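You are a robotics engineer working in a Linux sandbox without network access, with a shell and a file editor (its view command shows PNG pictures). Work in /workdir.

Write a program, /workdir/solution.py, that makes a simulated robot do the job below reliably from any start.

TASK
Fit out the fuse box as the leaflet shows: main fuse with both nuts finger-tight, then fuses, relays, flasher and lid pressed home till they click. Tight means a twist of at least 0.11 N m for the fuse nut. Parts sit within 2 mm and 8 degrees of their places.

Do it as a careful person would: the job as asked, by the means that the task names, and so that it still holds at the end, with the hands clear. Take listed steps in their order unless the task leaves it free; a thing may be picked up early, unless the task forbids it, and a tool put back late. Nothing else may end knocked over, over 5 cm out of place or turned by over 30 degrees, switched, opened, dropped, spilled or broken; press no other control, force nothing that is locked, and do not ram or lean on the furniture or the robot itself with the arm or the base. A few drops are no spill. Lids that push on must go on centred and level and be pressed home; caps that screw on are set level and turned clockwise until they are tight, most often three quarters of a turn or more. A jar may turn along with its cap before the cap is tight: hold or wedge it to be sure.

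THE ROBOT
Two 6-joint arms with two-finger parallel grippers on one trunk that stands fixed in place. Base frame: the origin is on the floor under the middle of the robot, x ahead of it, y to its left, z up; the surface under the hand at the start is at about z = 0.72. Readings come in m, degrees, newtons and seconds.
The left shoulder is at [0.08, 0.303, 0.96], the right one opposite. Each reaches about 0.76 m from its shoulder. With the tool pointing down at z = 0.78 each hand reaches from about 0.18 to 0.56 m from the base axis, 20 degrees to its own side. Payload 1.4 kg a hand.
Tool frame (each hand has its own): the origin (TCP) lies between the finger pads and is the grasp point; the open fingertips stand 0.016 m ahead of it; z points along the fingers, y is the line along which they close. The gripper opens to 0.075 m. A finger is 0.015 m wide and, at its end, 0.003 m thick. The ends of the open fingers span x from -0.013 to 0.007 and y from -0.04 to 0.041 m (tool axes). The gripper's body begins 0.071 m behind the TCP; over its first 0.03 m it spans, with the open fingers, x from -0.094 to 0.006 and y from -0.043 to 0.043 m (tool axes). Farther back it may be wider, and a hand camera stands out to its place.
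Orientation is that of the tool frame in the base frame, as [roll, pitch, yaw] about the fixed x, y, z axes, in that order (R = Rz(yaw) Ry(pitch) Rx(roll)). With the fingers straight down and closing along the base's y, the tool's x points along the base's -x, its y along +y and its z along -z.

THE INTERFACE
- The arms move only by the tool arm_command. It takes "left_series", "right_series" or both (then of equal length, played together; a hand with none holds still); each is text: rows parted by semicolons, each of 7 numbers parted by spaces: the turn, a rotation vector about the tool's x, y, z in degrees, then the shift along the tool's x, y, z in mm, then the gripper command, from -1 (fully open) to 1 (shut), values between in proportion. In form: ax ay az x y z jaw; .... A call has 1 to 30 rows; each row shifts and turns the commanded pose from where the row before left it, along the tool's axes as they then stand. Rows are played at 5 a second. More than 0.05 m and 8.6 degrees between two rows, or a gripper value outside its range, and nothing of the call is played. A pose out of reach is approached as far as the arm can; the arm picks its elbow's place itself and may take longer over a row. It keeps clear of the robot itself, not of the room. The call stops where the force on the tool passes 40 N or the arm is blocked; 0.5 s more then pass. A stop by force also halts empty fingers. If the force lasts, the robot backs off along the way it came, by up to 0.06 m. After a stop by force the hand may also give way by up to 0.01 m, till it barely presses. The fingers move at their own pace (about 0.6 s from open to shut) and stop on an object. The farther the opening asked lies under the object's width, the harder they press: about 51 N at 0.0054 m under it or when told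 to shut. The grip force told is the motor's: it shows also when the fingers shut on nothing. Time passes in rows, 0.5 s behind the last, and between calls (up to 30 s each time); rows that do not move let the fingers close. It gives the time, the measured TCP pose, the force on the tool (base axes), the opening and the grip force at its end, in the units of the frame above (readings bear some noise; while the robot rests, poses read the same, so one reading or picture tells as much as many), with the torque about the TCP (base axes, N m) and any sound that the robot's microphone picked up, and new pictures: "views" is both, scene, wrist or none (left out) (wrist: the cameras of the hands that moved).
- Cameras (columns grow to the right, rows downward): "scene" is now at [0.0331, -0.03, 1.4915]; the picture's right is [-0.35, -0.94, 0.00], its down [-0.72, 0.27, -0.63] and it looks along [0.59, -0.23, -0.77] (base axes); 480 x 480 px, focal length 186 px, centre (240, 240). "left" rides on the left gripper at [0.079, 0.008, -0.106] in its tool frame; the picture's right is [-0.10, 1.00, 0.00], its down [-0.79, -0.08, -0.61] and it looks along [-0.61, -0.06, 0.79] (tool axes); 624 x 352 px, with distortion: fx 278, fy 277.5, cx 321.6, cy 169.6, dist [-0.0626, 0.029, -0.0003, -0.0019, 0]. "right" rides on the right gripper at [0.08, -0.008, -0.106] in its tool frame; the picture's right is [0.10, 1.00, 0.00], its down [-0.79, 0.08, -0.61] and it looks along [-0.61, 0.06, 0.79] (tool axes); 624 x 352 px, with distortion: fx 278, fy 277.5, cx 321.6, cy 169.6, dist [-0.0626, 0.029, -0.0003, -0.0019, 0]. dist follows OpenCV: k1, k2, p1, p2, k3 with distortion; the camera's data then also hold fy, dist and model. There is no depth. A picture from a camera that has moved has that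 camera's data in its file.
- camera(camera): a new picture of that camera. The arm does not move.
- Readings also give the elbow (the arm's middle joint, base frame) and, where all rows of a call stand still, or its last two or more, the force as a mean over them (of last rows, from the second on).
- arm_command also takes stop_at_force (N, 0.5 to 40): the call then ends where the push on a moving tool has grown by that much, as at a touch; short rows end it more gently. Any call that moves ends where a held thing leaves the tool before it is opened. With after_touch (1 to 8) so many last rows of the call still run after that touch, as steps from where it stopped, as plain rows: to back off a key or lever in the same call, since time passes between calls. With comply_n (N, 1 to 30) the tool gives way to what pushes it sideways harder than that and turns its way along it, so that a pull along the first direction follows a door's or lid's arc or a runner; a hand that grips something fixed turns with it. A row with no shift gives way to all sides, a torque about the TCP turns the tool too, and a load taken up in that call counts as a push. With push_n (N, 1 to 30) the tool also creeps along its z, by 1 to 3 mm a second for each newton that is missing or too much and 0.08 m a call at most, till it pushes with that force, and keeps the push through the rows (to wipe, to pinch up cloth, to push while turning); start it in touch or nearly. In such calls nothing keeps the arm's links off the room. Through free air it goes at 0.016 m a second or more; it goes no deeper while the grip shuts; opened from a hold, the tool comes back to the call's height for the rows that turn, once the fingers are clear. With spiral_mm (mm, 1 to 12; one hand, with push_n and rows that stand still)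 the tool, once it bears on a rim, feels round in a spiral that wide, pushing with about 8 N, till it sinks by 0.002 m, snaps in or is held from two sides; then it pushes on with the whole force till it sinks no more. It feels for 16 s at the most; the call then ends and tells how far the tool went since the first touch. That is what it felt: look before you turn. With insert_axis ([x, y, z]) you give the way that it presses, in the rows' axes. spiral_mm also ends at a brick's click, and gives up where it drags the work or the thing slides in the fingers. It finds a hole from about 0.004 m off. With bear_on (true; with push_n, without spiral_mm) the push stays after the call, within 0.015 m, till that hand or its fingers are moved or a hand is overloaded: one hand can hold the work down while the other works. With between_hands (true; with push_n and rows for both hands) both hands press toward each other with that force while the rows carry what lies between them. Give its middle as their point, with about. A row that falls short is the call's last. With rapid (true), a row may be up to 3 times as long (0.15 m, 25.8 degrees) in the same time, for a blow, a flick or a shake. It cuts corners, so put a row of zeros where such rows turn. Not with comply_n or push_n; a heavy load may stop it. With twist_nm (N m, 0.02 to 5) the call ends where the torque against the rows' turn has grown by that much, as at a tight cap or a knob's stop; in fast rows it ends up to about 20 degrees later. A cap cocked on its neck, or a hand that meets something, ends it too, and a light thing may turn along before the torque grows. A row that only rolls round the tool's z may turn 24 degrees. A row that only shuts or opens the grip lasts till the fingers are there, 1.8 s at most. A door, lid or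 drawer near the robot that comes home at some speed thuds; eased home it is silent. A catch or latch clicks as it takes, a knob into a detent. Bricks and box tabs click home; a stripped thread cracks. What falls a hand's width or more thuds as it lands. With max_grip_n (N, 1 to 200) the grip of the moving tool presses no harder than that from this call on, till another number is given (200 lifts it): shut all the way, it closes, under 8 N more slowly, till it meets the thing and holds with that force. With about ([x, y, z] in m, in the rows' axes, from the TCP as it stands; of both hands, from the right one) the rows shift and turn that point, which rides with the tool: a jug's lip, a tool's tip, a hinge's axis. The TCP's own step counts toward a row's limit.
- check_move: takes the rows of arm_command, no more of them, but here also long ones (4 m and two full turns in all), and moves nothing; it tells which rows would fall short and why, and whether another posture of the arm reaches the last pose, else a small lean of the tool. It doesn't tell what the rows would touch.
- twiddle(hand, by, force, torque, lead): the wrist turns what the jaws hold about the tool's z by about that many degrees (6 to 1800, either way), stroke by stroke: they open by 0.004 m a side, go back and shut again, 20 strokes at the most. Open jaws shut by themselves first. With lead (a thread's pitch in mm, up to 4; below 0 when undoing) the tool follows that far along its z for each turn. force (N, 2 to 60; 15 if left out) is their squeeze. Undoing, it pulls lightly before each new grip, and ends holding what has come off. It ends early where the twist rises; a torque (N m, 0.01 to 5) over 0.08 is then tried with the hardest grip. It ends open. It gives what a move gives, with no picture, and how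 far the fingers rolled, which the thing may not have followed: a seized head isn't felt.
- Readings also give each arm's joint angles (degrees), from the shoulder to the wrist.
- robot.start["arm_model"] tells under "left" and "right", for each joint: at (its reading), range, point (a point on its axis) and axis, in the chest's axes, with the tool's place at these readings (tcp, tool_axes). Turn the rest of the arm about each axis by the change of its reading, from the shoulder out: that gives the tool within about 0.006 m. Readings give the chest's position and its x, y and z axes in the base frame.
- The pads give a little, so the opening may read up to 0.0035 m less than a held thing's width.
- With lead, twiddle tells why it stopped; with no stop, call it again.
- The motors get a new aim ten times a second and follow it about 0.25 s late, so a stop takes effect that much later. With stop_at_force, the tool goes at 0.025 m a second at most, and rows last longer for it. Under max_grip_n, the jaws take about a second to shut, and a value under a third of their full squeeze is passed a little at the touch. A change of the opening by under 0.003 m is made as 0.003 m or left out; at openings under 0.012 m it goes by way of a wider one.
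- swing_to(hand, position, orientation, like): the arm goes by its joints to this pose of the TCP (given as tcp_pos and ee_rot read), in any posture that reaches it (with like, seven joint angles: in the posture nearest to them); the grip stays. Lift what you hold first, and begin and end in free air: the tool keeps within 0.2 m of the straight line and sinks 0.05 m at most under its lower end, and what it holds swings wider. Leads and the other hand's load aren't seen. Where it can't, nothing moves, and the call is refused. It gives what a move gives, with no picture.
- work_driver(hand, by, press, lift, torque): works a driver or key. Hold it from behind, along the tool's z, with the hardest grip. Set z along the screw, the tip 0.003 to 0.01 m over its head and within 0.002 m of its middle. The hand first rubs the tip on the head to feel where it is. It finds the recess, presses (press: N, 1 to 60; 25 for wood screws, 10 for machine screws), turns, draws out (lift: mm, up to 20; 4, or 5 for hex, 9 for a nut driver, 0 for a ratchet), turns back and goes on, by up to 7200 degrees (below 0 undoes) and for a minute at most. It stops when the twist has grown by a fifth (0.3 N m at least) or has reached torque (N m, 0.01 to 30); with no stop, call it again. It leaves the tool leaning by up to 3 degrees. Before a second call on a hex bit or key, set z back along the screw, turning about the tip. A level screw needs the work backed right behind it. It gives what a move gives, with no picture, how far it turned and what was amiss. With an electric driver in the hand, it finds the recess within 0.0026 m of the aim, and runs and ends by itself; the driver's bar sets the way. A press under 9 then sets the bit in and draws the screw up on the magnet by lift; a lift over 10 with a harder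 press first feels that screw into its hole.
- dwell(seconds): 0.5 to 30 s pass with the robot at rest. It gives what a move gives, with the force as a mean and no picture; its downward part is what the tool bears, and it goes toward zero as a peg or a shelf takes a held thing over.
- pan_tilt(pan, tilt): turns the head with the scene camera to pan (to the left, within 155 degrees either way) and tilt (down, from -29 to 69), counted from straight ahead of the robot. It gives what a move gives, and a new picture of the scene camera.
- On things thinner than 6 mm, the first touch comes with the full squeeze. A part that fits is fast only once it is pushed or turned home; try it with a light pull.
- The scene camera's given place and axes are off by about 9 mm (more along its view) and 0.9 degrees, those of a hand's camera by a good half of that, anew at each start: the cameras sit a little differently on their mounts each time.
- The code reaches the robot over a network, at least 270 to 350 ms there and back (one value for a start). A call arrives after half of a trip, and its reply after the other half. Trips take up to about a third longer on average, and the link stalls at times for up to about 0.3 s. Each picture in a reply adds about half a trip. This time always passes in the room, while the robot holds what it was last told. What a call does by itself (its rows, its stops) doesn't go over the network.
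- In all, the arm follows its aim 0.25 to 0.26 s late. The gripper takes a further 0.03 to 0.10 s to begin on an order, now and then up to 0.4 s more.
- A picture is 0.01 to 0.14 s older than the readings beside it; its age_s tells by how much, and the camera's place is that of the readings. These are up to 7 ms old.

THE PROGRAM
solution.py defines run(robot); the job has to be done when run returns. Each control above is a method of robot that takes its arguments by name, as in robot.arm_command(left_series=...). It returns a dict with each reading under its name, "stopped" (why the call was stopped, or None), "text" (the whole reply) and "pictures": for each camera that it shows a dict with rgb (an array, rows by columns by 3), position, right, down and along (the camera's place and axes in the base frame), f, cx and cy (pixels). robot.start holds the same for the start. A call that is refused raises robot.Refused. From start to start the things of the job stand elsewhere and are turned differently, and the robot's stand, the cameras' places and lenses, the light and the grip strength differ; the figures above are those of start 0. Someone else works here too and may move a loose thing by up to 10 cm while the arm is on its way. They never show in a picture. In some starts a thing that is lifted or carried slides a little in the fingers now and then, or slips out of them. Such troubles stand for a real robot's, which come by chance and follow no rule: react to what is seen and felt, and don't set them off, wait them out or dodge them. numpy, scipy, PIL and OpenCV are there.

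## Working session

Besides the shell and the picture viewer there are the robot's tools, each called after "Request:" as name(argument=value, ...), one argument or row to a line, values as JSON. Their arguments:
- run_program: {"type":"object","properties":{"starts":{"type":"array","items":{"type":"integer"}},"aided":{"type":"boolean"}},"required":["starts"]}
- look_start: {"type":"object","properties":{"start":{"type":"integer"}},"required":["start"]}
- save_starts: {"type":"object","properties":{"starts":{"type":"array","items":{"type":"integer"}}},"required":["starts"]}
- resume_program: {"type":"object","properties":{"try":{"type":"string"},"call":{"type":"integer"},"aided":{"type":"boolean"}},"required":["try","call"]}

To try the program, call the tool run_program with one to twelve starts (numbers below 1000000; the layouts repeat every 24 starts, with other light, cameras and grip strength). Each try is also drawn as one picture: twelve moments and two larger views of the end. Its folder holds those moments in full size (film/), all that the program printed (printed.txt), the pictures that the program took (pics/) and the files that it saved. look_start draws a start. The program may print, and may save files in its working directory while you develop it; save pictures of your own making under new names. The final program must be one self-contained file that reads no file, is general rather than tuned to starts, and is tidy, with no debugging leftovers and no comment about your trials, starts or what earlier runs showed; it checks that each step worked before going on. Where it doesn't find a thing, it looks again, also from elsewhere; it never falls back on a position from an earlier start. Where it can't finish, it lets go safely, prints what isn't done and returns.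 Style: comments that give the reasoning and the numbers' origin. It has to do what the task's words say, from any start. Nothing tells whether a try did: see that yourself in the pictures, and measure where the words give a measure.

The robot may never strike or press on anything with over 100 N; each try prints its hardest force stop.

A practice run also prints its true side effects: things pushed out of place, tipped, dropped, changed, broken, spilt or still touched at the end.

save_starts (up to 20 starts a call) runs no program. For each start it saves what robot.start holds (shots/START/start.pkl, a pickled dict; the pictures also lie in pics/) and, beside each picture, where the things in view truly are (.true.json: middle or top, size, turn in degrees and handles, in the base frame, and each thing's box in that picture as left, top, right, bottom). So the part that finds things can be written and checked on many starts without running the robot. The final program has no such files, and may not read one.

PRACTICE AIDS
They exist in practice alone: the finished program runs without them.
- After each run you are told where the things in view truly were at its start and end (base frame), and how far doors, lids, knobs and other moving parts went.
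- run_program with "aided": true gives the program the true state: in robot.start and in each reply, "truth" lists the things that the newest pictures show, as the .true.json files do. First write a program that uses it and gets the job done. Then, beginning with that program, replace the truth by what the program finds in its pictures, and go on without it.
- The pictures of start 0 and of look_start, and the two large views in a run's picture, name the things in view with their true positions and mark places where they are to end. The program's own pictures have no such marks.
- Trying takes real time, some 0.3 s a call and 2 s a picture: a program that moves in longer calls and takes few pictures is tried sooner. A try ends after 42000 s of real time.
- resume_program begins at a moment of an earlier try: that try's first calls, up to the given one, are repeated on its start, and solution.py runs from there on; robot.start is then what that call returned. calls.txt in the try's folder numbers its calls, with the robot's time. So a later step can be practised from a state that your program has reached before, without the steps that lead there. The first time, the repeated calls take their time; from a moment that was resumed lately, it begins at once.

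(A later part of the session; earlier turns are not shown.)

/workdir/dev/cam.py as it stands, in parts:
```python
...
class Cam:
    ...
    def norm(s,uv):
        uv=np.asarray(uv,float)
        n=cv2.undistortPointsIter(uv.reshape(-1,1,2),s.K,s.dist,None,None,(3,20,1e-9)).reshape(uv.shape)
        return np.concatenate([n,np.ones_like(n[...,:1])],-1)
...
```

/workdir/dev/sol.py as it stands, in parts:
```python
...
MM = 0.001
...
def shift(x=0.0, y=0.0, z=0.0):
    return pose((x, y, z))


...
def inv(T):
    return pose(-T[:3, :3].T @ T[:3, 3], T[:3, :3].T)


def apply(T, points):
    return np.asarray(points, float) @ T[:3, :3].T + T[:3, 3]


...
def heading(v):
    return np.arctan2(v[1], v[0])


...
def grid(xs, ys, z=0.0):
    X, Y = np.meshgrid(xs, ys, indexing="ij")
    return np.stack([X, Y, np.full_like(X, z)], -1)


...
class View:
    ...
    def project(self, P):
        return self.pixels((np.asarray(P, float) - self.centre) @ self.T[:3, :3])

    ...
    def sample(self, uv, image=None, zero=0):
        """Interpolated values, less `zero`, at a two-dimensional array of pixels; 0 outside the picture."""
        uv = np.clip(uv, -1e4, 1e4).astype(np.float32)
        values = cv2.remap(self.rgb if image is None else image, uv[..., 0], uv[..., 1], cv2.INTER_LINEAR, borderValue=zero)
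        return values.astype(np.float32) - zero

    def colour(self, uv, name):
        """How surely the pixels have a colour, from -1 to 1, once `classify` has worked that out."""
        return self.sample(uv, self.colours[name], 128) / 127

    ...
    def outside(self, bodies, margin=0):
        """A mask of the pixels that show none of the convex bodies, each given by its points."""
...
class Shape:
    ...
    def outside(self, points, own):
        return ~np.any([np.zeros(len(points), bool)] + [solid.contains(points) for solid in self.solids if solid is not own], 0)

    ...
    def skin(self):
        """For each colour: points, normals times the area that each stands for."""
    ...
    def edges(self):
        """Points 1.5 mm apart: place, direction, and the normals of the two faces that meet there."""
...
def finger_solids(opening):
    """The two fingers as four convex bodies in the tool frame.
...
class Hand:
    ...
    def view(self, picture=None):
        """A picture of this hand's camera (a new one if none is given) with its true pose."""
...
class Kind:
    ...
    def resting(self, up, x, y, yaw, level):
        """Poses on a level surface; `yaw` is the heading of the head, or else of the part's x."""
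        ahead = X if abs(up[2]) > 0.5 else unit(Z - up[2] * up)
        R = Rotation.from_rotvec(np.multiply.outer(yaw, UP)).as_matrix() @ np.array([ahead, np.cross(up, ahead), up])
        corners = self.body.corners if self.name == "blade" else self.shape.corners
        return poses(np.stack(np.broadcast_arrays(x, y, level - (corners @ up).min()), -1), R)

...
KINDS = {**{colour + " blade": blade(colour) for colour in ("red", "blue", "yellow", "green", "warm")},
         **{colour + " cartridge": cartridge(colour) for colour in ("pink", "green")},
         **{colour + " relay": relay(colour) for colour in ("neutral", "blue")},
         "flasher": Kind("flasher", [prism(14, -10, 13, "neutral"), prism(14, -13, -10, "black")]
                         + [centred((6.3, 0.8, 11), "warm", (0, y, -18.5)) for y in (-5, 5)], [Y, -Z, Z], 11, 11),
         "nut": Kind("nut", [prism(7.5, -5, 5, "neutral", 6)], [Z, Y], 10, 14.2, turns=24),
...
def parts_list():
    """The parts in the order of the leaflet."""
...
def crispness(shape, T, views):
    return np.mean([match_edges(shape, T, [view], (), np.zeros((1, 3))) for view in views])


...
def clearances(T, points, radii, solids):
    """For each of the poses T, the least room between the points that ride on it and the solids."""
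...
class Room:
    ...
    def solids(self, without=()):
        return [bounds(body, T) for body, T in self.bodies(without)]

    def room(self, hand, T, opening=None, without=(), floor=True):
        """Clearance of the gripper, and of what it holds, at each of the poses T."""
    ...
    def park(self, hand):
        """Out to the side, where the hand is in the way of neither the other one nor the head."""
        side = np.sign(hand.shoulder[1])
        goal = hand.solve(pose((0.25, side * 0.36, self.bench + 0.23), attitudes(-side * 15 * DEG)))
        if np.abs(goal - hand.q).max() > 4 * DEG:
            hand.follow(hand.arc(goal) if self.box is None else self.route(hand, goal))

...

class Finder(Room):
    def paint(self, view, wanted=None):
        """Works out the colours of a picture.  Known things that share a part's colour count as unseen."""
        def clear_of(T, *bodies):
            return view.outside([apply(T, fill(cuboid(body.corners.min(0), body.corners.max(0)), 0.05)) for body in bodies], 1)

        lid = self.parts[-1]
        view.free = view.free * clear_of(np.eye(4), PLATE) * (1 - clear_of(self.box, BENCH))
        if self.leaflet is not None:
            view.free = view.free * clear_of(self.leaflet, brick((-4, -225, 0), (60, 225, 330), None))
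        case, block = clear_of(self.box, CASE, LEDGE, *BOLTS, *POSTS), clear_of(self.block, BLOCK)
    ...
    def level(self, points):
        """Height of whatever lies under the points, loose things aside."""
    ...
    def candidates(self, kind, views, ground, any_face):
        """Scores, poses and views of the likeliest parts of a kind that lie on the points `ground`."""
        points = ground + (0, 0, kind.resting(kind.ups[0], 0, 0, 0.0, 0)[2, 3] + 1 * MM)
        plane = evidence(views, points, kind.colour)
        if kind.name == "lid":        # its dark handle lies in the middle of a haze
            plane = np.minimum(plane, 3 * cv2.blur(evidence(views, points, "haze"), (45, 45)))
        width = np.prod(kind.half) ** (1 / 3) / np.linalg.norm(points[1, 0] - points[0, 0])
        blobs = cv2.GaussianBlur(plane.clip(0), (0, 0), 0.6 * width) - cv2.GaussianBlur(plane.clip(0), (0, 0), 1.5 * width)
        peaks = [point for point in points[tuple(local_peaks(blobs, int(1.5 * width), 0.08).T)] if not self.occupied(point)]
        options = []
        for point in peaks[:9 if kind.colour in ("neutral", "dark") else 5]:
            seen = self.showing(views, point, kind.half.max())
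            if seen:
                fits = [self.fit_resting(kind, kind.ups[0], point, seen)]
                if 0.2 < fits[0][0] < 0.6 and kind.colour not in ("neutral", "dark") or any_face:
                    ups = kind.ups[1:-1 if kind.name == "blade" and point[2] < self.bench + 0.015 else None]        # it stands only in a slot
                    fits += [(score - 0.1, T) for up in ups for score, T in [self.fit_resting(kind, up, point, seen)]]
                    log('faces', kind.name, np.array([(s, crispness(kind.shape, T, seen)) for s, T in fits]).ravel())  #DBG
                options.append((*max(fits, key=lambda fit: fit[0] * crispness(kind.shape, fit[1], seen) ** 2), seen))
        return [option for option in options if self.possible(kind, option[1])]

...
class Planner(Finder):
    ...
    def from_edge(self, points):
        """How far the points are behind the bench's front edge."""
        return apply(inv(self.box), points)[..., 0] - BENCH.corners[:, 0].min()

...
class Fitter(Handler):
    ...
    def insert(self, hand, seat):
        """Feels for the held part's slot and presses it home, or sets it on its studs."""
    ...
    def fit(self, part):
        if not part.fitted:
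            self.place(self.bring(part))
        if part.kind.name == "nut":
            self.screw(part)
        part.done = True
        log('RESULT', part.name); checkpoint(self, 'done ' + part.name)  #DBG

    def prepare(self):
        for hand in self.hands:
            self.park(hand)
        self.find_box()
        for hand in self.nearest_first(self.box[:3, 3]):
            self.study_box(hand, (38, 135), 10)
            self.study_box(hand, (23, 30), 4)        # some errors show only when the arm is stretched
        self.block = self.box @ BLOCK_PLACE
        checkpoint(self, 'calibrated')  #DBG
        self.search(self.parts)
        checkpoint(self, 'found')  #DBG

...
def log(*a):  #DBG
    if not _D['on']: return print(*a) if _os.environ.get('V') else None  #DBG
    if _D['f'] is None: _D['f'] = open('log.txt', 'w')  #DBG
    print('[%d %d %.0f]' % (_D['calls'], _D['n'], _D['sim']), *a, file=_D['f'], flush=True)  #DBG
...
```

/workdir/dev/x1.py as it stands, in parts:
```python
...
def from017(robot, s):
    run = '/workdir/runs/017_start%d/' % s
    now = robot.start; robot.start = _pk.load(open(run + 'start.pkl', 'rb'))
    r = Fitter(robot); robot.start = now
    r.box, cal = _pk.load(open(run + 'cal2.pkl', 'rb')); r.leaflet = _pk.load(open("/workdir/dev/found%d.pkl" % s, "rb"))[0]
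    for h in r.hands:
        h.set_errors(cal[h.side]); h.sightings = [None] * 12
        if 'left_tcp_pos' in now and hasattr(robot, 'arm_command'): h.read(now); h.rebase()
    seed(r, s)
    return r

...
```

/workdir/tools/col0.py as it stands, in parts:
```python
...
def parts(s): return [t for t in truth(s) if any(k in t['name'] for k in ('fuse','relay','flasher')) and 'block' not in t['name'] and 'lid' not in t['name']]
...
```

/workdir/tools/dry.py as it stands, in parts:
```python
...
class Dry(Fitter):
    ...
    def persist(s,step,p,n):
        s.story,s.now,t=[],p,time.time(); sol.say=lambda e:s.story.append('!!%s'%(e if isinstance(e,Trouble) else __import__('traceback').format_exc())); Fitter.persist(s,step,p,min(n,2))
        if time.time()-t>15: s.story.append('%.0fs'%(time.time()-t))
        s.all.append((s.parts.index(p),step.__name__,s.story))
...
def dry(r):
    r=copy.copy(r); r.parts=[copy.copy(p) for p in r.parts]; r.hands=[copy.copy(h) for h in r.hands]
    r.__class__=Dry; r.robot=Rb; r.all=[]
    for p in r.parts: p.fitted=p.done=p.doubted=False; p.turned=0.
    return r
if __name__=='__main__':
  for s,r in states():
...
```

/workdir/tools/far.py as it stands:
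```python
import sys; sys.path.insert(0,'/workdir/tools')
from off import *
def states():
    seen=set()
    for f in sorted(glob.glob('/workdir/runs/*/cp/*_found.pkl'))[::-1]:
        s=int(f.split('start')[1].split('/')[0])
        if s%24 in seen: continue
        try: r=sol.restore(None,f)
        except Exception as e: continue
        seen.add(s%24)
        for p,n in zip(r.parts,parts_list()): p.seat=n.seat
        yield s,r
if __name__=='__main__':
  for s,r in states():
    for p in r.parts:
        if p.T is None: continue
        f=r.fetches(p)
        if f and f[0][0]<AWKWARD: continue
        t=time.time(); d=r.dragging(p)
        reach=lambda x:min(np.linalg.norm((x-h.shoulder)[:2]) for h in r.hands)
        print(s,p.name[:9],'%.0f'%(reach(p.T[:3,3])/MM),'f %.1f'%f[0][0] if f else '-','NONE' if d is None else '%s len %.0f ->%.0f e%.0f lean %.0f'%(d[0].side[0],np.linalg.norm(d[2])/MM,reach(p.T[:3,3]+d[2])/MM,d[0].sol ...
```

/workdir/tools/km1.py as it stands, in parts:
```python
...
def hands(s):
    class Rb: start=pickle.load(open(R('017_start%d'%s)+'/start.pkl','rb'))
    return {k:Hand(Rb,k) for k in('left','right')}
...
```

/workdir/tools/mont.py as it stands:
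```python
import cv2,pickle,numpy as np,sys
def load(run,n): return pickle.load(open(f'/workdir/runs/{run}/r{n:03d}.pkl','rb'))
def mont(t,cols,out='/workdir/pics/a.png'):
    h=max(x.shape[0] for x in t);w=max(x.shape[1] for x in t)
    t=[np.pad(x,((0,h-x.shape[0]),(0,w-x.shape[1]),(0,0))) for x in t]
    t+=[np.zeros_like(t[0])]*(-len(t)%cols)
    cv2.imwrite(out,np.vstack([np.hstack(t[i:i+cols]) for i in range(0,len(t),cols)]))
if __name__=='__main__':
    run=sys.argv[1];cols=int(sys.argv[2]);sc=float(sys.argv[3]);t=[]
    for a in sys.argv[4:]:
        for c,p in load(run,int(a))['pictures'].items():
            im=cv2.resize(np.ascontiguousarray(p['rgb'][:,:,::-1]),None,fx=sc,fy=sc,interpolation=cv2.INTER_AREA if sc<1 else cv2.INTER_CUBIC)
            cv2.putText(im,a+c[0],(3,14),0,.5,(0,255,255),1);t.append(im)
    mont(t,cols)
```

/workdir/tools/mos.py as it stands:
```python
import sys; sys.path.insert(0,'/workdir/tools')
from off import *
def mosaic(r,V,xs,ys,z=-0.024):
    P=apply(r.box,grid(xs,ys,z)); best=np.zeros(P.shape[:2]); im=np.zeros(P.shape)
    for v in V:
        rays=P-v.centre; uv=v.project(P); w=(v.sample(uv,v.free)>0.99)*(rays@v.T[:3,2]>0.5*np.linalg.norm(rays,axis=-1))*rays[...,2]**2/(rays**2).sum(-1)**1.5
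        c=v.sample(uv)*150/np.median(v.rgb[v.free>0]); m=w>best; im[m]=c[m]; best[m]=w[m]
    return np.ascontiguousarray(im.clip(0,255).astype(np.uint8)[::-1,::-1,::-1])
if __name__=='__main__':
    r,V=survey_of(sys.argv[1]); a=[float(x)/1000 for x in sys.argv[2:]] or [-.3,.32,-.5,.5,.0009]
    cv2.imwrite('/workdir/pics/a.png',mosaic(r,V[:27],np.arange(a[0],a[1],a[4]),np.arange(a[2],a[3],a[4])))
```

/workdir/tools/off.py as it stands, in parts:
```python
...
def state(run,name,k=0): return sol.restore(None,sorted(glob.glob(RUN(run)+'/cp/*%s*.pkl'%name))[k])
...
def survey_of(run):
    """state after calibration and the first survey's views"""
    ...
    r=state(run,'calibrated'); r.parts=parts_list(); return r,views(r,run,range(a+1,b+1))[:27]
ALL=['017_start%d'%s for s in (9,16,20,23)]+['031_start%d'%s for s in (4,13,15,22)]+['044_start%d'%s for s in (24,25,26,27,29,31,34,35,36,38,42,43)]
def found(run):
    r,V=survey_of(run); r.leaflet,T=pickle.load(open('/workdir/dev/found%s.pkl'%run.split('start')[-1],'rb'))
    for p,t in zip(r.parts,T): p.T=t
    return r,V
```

View /workdir/pics/a.png

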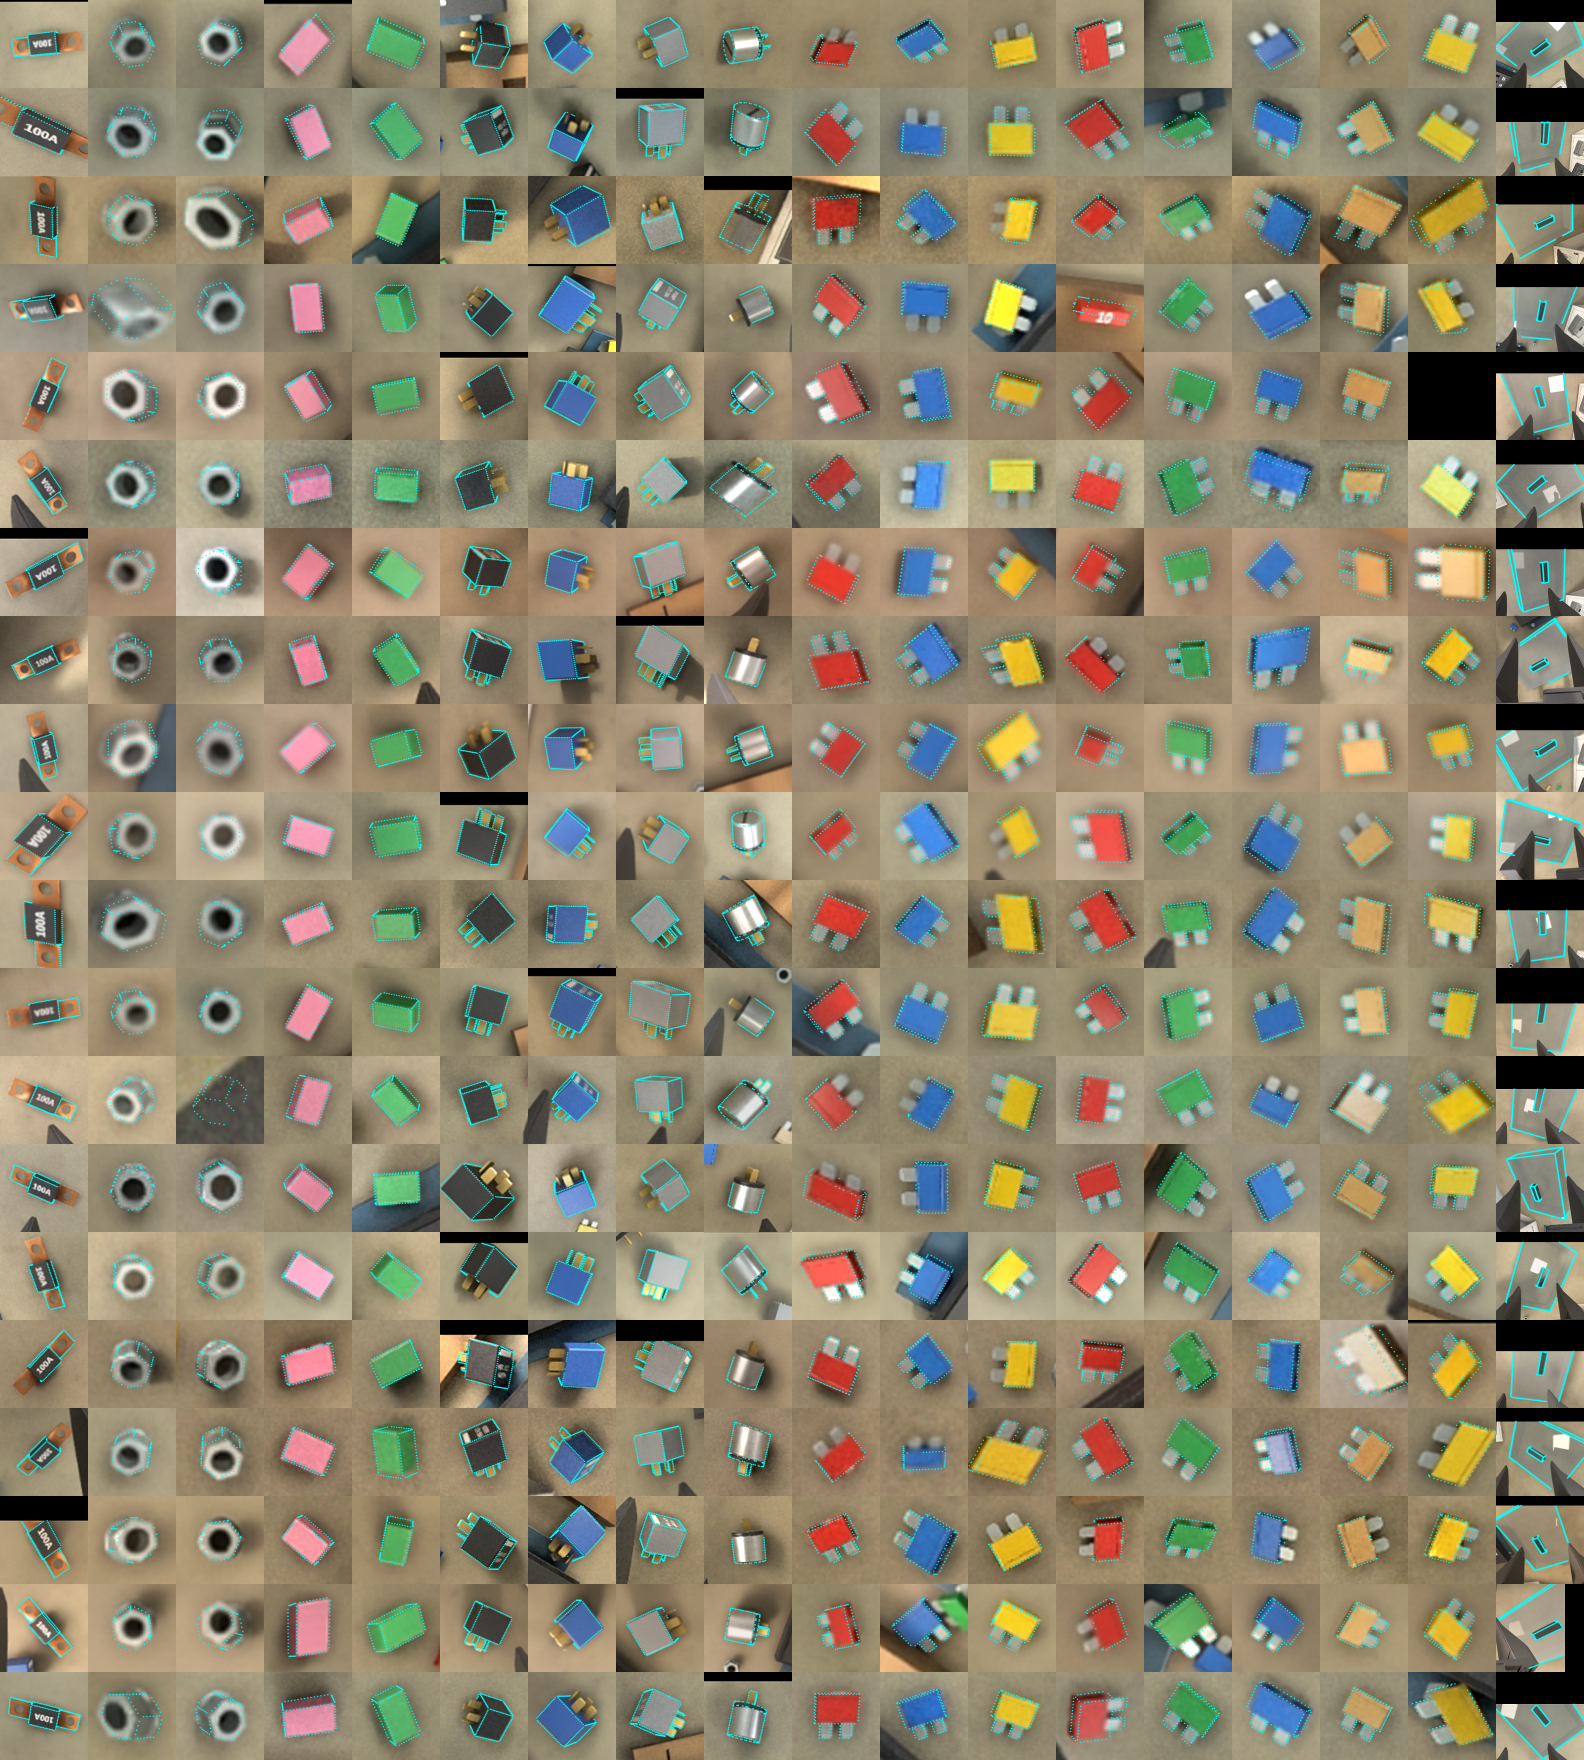

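```bash
cd /workdir && cat > /tmp/n2.py <<'E'
import sys; sys.path.insert(0,'/workdir/tools')
from off import *
K=KINDS['nut']
for run in ALL[int(sys.argv[1])::2]:
    r,V=found(run); r.parts[1].T=r.parts[2].T=None
    for v in V: r.paint(v)
    ground = apply(r.box, grid(np.arange(-0.32, 0.32, 2 * MM), np.arange(-0.56, 0.52, 2 * MM))); ground[..., 2] = r.level(ground)
    o=[]
    for s,T,seen in sorted(r.candidates(K,V,ground,False),key=lambda o:-o[0]):
        if s<.2: continue
        c=np.array([np.percentile(v.colour(v.project(apply(T,0.9*K.shape.skin['neutral'][0]))[None],'shade'),[5,85]) for v in seen]).mean(0)
        o.append('%.2f(%.2f %.2f%s)'%(s,*c,' x%.0f'%(T[0,3]/MM) if T[0,3]<.2 else ''))
    print(run[9:],*o)
E
python3 /tmp/n2.py 0 > /tmp/d1.txt & python3 /tmp/n2.py 1; wait; cat /tmp/d1.txt
```

```text
16 0.94(-0.49 0.09) 0.59(-0.51 0.09)
23 0.81(-0.10 0.10) 0.73(-0.36 0.06) 0.45(-0.13 0.02) 0.40(-0.14 0.13)
13 0.93(-0.39 0.11) 0.80(-0.40 0.10) 0.23(-0.11 0.03) 0.23(-0.33 -0.10)
22 0.78(-0.48 0.06) 0.76(-0.52 0.01) 0.44(-0.06 -0.05 x166) 0.34(-0.28 0.00)
25 0.84(-0.34 0.06) 0.74(-0.40 0.07) 0.46(-0.09 0.13) 0.24(-0.12 0.15)
27 0.92(-0.38 0.08) 0.86(-0.47 0.10) 0.43(-0.24 -0.03)
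31 0.83(-0.50 0.07) 0.80(-0.45 0.10) 0.54(-0.54 -0.50 x127) 0.50(-0.28 -0.23) 0.45(-0.25 -0.22) 0.29(-0.57 -0.52 x130)
35 0.97(-0.35 0.11) 0.78(-0.52 0.10) 0.42(-0.32 -0.28) 0.38(-0.17 0.00) 0.33(-0.06 0.00)
38 0.90(-0.53 0.09) 0.88(-0.93 0.09) 0.26(-0.22 0.19) 0.24(-0.18 0.08)
43 0.88(-0.37 0.03) 0.84(-0.45 0.06) 0.59(-0.31 -0.11) 0.29(-0.20 -0.10)
9 0.67(-0.48 0.04) 0.57(-0.42 0.13) 0.36(-0.54 -0.50 x127) 0.28(-0.12 0.15)
20 0.83(-0.40 0.08) 0.77(-0.41 0.15) 0.34(-0.19 0.21) 0.30(-0.08 0.13)
4 0.71(-0.44 0.11) 0.68(-0.41 0.11) 0.31(-0.35 -0.31) 0.29(-0.28 0.11 x125) 0.27(-0.19 0.14) 0.23(-0.29 -0.24 x129) 0.22(-0.26 -0.24)
15 0.79(-0.43 0.09) 0.58(-0.59 0.05) 0.48(-0.09 0.13)
24 0.82(-0.33 0.17) 0.81(-0.43 0.05) 0.47(-0.24 0.00) 0.25(-0.36 -0.22)
26 0.74(-0.43 0.10) 0.69(-0.51 0.03) 0.41(-0.25 0.00) 0.39(-0.27 -0.23)
29 0.64(-0.21 0.07) 0.51(-0.44 -0.31) 0.40(-0.44 -0.02) 0.36(-0.09 -0.05) 0.32(-0.13 0.04) 0.26(-0.09 -0.07) 0.25(-0.19 0.10) 0.22(-0.08 -0.06)
34 0.79(-0.41 0.08) 0.75(-0.34 0.04) 0.36(-0.17 0.10) 0.27(-0.38 0.00) 0.22(-0.18 0.10)
36 0.94(-0.43 0.09) 0.84(-0.39 0.14) 0.42(-0.31 0.00) 0.24(-0.06 0.01)
42 0.72(-0.53 0.14) 0.63(-0.46 0.13 x170)
```

```bash
cd /workdir && python3 tools/mos.py 044_start29 -380 300 -520 560 1.0
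```

```text
(no output)
```

View /workdir/pics/a.png

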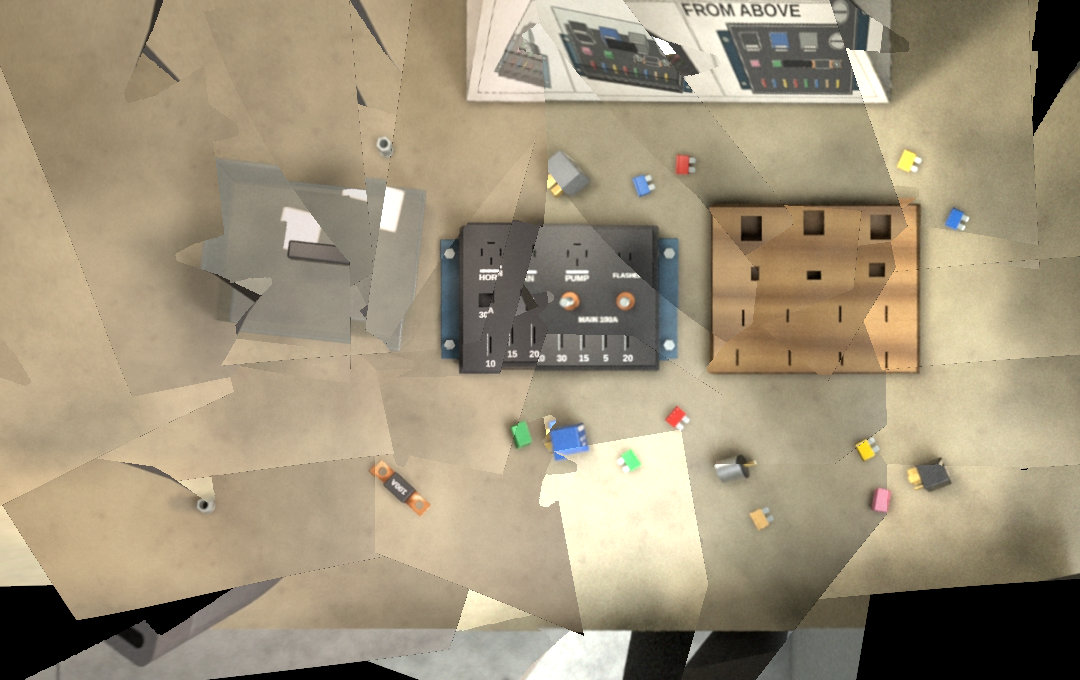

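```bash
cd /workdir && tools/ed <<'E'
sub('s6', '''

class Finder(Room):''', '''

def gleam(kind, T, views):
    """How much a thing looks like bare steel, from 0 to 1: in places as bright as the bench, in others half as bright."""
    spots = apply(T, 0.9 * kind.shape.skin[kind.colour][0])[None]
    dull, bright = np.mean([np.percentile(view.colour(view.project(spots), "shade"), (5, 85)) for view in views], 0)
    return np.clip([(bright + 0.17) / 0.12, 0.4 + (bright - dull) / 0.6], 0, 1).prod()


class Finder(Room):''',
'''                options.append((*max(fits, key=lambda fit: fit[0] * crispness(kind.shape, fit[1], seen) ** 2), seen))
''', '''                score, T = max(fits, key=lambda fit: fit[0] * crispness(kind.shape, fit[1], seen) ** 2)
                options.append((score * gleam(kind, T, seen) if kind.name == "nut" else score, T, seen))
''')
E
cat > /tmp/f.py <<'E'
import sys; sys.path.insert(0,'/workdir/tools')
from off import *
ims=[]
for s in (24,25,26,27,29,31,34,35,36,38,42,43):
    r,V=survey_of('044_start%d'%s)
    for h in r.hands:
        v=[v for v in V if v.hand is h][-1]; im=v.rgb[:,:,::-1].copy(); m=v.outside([apply(v.tool,b) for b in finger_solids(v.opening)],0)
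        im[cv2.Canny(m*255,1,2)>0]=(255,255,0); im=np.hstack([im[120:190,215:275],im[120:190,345:405]]) if h.side=='right' else np.hstack([im[120:190,235:295],im[120:190,365:425]])
        im=cv2.resize(im,None,fx=1.6,fy=1.6); cv2.putText(im,'%d%s %d'%(s,h.side[0],len(h.sightings)),(2,12),0,.45,(0,0,255)); ims.append(im)
mont(ims,6)
E
python3 /tmp/f.py
```

```text
(no output)
```

View /workdir/pics/a.png

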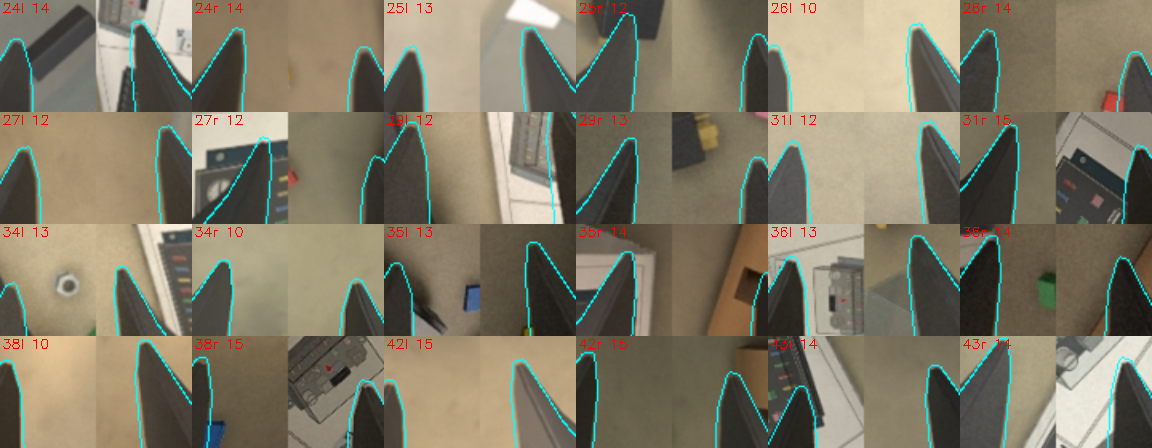

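```bash
cd /workdir && cat > /tmp/f.py <<'E'
import sys; sys.path.insert(0,'/workdir/tools')
from off import *
ims=[]
for s,k in ((29,0),(43,1)):
    r,V=survey_of('044_start%d'%s)
    v=[v for v in V if v.hand is r.hands[k]][3]; im=v.rgb[:,:,::-1].copy()
    im[cv2.Canny(v.free*255,1,2)>0]=(255,255,0); ims.append(im)
mont(ims,2)
E
python3 /tmp/f.py; sed -n 1,62p src/s2_arm.py | grep -n -A22 "^GRIPPER_BODY\|^FINGER" | head -50
```

```text
29:GRIPPER_BODY = cuboid((-0.094, -0.047, -0.10), (0.006, 0.047, -0.062))
30-
31-
32-@functools.lru_cache(maxsize=64)
33-def gripper_points(opening):
34-    """Points of the gripper and the wrist, and the distance that each must keep from things."""
35-    fingers = finger_solids(opening)
36-    groups = [(fill(fingers[k], 3 * MM), 0.0) for k in (0, 2)] + [(fill(fingers[k], 10 * MM), 4.0) for k in (1, 3)]
37-    groups += [(fill(GRIPPER_BODY, 14 * MM), 6.0),
38-               (np.linspace((-0.01, 0, -0.115), (0.07, 0, -0.115), 7), 14.0),    # the camera's stalk
39-               ([(0.086, 0, -0.114)], 24.0),                                     # the camera
40-               ([(-0.044, 0, z) for z in (-0.125, -0.15, -0.17, -0.2, -0.24, -0.28)], 48.0)]
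41-    return (np.vstack([points for points, _ in groups]).astype(np.float32),
42-            np.concatenate([np.full(len(points), radius * MM, np.float32) for points, radius in groups]))
43-
44-
45-class Hand:
46-    """One arm with its gripper and camera.
47-
48-    Joint values `q` are always motor readings.  `tool(q)` is where the tool truly is: it adds the
49-    joint errors found by `calibrate`.  The command is tracked as joint values too, since friction
50-    and stiffness belong to the joints.
51-    """
```

View /workdir/pics/a.png

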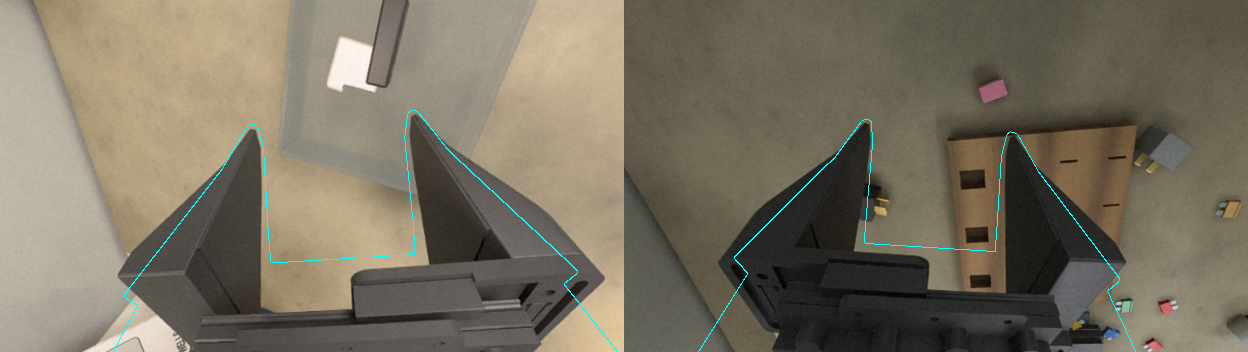

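```bash
cd /workdir && sed -n 1,28p src/s2_arm.py
```

```text
# ---------------------------------------------------------------- the arms

JOINTS = [0, 1, 3, 4, 5, 6]        # the third of the seven readings is a dummy
FULL_OPENING = 0.075
TIP = 16 * MM                      # the fingertips, ahead of the TCP
# Joint stiffness (N m / rad), from force readings against the joints' lag when pressing on the bench.
STIFFNESS = np.array([80.0, 80.0, 80.0, 10.0, 10.0, 10.0])
# Lag at which a joint breaks loose from its friction: first guesses, refined as the arm moves.
FRICTION = np.array([0.6, 1.7, 1.1, 1.3, 1.1, 0.9]) * DEG
STRETCHED = 22 * DEG               # the controller straightens the elbow to about 18 degrees
BENT = 36 * DEG                    # a straighter elbow leaves little room for corrections


def finger_solids(opening):
    """The two fingers as four convex bodies in the tool frame.

    A finger, measured with the other hand's camera, is a wedge: 13 x 3 mm at the tip, its edge
    away from the camera sloping back at 47 degrees, 7 mm thick 30 mm up and 22 mm at its root.
    """
    tip = [(6, 0, 16), (-7, 0, 16), (6, 3, 16), (-7, 3, 16)]
    waist = [(4.5, 0, -14), (-40, 0, -14), (4.5, 7, -14), (-40, 7, -14)]
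    root = [(2, 0, -66), (-94, 0, -55), (2, 22, -66), (-94, 22, -55)]
    return [(np.array(a + b) * MM + [0, opening / 2, 0]) * [1, side, 1]
            for side in (1, -1) for a, b in ((tip, waist), (waist, root))]
```

```bash
cd /workdir && cat > /tmp/f.py <<'E'
import sys; sys.path.insert(0,'/workdir/tools')
from off import *
zs=np.array([10,0,-7,-14,-22,-30,-38,-46,-54,-60,-66,-70]); o=[]
for s in (24,25,27,29,34,43):
    r,V=survey_of('044_start%d'%s)
    for h in r.hands:
        W=[v for v in V if v.hand is h]; v=W[0]; m=np.mean([np.log(w.rgb+8.).mean(2) for w in W],0).astype(np.float32)
        for side in (1,-1):
            ys=np.arange(1,40,.25); row=[]
            for z in zs:
                P=np.c_[np.full(len(ys),np.interp(z,(-66,-14,16),(2,4.5,6))),side*(ys+v.opening/2/MM),np.full(len(ys),z)]*MM
                p=v.sample(v.project(apply(v.tool,P))[None],m)[0]; row.append(ys[2+np.argmax(p[4:]-p[:-4])])
            o.append(row)
print(zs); print(np.percentile(o,[25,50,75],axis=0))
E
python3 /tmp/f.py
```

```text
[ 10   0  -7 -14 -22 -30 -38 -46 -54 -60 -66 -70]
[[ 3.5   5.69  7.25  9.5  13.19 17.19 20.75 24.25 25.25  7.    1.88  9.19]
 [ 3.62  5.75  7.5   9.75 13.62 17.38 21.   24.75 26.    7.25 22.25 12.12]
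 [ 3.75  6.    7.75 10.   13.75 17.56 21.5  25.25 28.   25.5  26.25 13.94]]
```

```bash
cd /workdir && tools/ed <<'E'
sub('s2', "7 mm thick 30 mm up and 22 mm at its root.", "9 mm thick 30 mm up and 28 mm at its root.",
'''    waist = [(4.5, 0, -14), (-40, 0, -14), (4.5, 7, -14), (-40, 7, -14)]
    root = [(2, 0, -66), (-94, 0, -55), (2, 22, -66), (-94, 22, -55)]
''', '''    waist = [(4.5, 0, -14), (-40, 0, -14), (4.5, 8, -14), (-40, 7, -14)]
    root = [(4.5, 9.5, -14), (2, 0, -66), (-94, 0, -55), (2.5, 28, -54), (-94, 22, -55)]
''')
sub('s7', '''            for i, radius in itertools.product(some[self.room(hand, T[some], 0.0, [part]) > 0], (np.inf, 0.15)):
''', '''            for i, radius in itertools.product(some[self.room(hand, T[some], 0.0, [part]) > 0][:6], (np.inf, 0.15)):
''')
E
cat > tools/dry2.py <<'E'
# random single-part scenarios: dry2.py seed count mode(drop|moved)
import sys; sys.path.insert(0,'/workdir/tools')
from dry import *
def layouts():
    S={s%24:r for s,r in states()}
    for run in ALL:
        s=int(run.split('start')[1])
        if s%24 not in S or s in (4,42):
            try: r=state(run,'calibrated')
            except IndexError: r=survey_of(run)[0]
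            r.parts=parts_list(); r.leaflet,T=pickle.load(open('/workdir/dev/found%d.pkl'%s,'rb'))
            for p,t in zip(r.parts,T): p.T=t
            S[s%24]=r
    return S
if __name__=='__main__':
  S=layouts(); mode=sys.argv[3]; t0=time.time(); n=bad=0
  for seed in range(int(sys.argv[1]),int(sys.argv[1])+int(sys.argv[2])):
    if time.time()-t0>500: break
    g=np.random.default_rng(seed); lay=g.choice(sorted(S)); r=dry(S[lay]); k=g.choice([0,1,2,3,5,7,8,9,13,16,17] if mode!='lid' else [17]); p=r.parts[k]; K=p.kind
    if p.T is None: continue
    for q in r.parts[:k]: q.T=r.box@q.seat; q.fitted=q.done=True
    for h in r.hands: r.park(h)
    for _ in range(200):
        if mode=='drop':
            up=K.ups[g.integers(len(K.ups)-(K.name=='blade'))]
            if K.name=='relay' and abs(up[2])<.5: up=[X,-X,Y,-Y][g.integers(4)]
            at=[p.T[:3,3],r.box[:3,3]][g.integers(2)]; at=at+(np.array([.33,0,0])-at)*g.random()+g.normal(size=3)*.03
        else: up=K.up(p.T); a=g.random()*6.28; at=p.T[:3,3]+np.array([np.cos(a),np.sin(a),0])*g.uniform(.04,.1)
        T=K.resting(up,at[0],at[1],g.random()*6.28 if K.name!='lid' else heading(p.T[:3,0])+g.normal()*.3,float(r.level(at))); sk=K.shape.edges[0].astype(np.float32)
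        reach=min(np.linalg.norm((at-h.shoulder)[:2]) for h in r.hands)
        if clearances((shift(z=.002)@T)[None],sk,0*sk[:,0],r.solids([p]))[0]>.001 and r.from_edge(at)>.02 and reach<.73 and at[0]>.17: break
    else: continue
    p.T=T; r.persist(r.fit,p,2); st=r.all[0][2]; n+=1; bad+=not p.done
    if not p.done or len(st)>5 or any(x[0]=='!' for x in st): print(seed,'L%d'%lay,p.name[:10],up.astype(int),(apply(inv(r.box),T[:3,3])/MM).astype(int),'x%.0f r%.0f'%(at[0]/MM,reach/MM),p.done,' '.join(st).replace(' the '+p.name,'')[:150],flush=True)
  print(n,bad)
E
python3 tools/dry2.py 0 60 drop > /tmp/d1.txt 2>&1 & python3 tools/dry2.py 1000 60 drop; wait; cat /tmp/d1.txt
```

```text
Traceback (most recent call last):
  File "/workdir/tools/dry2.py", line 22, in <module>
    for h in r.hands: r.park(h)
                      ~~~~~~^^^
  File "/workdir/dev/sol.py", line 1376, in park
    hand.follow(hand.arc(goal) if self.box is None else self.route(hand, goal))
                                                        ~~~~~~~~~~^^^^^^^^^^^^
  File "/workdir/dev/sol.py", line 1337, in route
    needed = min(20 * MM, self.room(hand, ends).min()) - 2 * MM
                          ~~~~~~~~~^^^^^^^^^^^^
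  File "/workdir/dev/sol.py", line 1316, in room
    points, radii = gripper_points(round(hand.opening if opening is None else opening, 3))
                    ~~~~~~~~~~~~~~^^^^^^^^^^^^^^^^^^^^^^^^^^^^^^^^^^^^^^^^^^^^^^^^^^^^^^^^
  File "/workdir/dev/sol.py", line 304, in gripper_points
    groups = [(fill(fingers[k], 3 * MM), 0.0) for k in (0, 2)] + [(fill(fingers[k], 10 * MM), 4.0) for k in (1, 3)]
                                                                   ~~~~^^^^^^^^^^^^^^^^^^^^^
  File "/workdir/dev/sol.py", line 112, in fill
    corners = np.reshape(corners, (2, 2, 2, 3))
ValueError: cannot reshape array of size 27 into shape (2,2,2,3)Traceback (most recent call last):
  File "/workdir/tools/dry2.py", line 22, in <module>
    for h in r.hands: r.park(h)
                      ~~~~~~^^^
  File "/workdir/dev/sol.py", line 1376, in park
    hand.follow(hand.arc(goal) if self.box is None else self.route(hand, goal))
                                                        ~~~~~~~~~~^^^^^^^^^^^^
  File "/workdir/dev/sol.py", line 1337, in route
    needed = min(20 * MM, self.room(hand, ends).min()) - 2 * MM
                          ~~~~~~~~~^^^^^^^^^^^^
  File "/workdir/dev/sol.py", line 1316, in room
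    points, radii = gripper_points(round(hand.opening if opening is None else opening, 3))
                    ~~~~~~~~~~~~~~^^^^^^^^^^^^^^^^^^^^^^^^^^^^^^^^^^^^^^^^^^^^^^^^^^^^^^^^
  File "/workdir/dev/sol.py", line 304, in gripper_points
    groups = [(fill(fingers[k], 3 * MM), 0.0) for k in (0, 2)] + [(fill(fingers[k], 10 * MM), 4.0) for k in (1, 3)]
                                                                   ~~~~^^^^^^^^^^^^^^^^^^^^^
  File "/workdir/dev/sol.py", line 112, in fill
    corners = np.reshape(corners, (2, 2, 2, 3))
    return _wrapfunc(a, 'reshape', shape, order=order)
    return bound(*args, **kwds)
ValueError: cannot reshape array of size 27 into shape (2,2,2,3)
```

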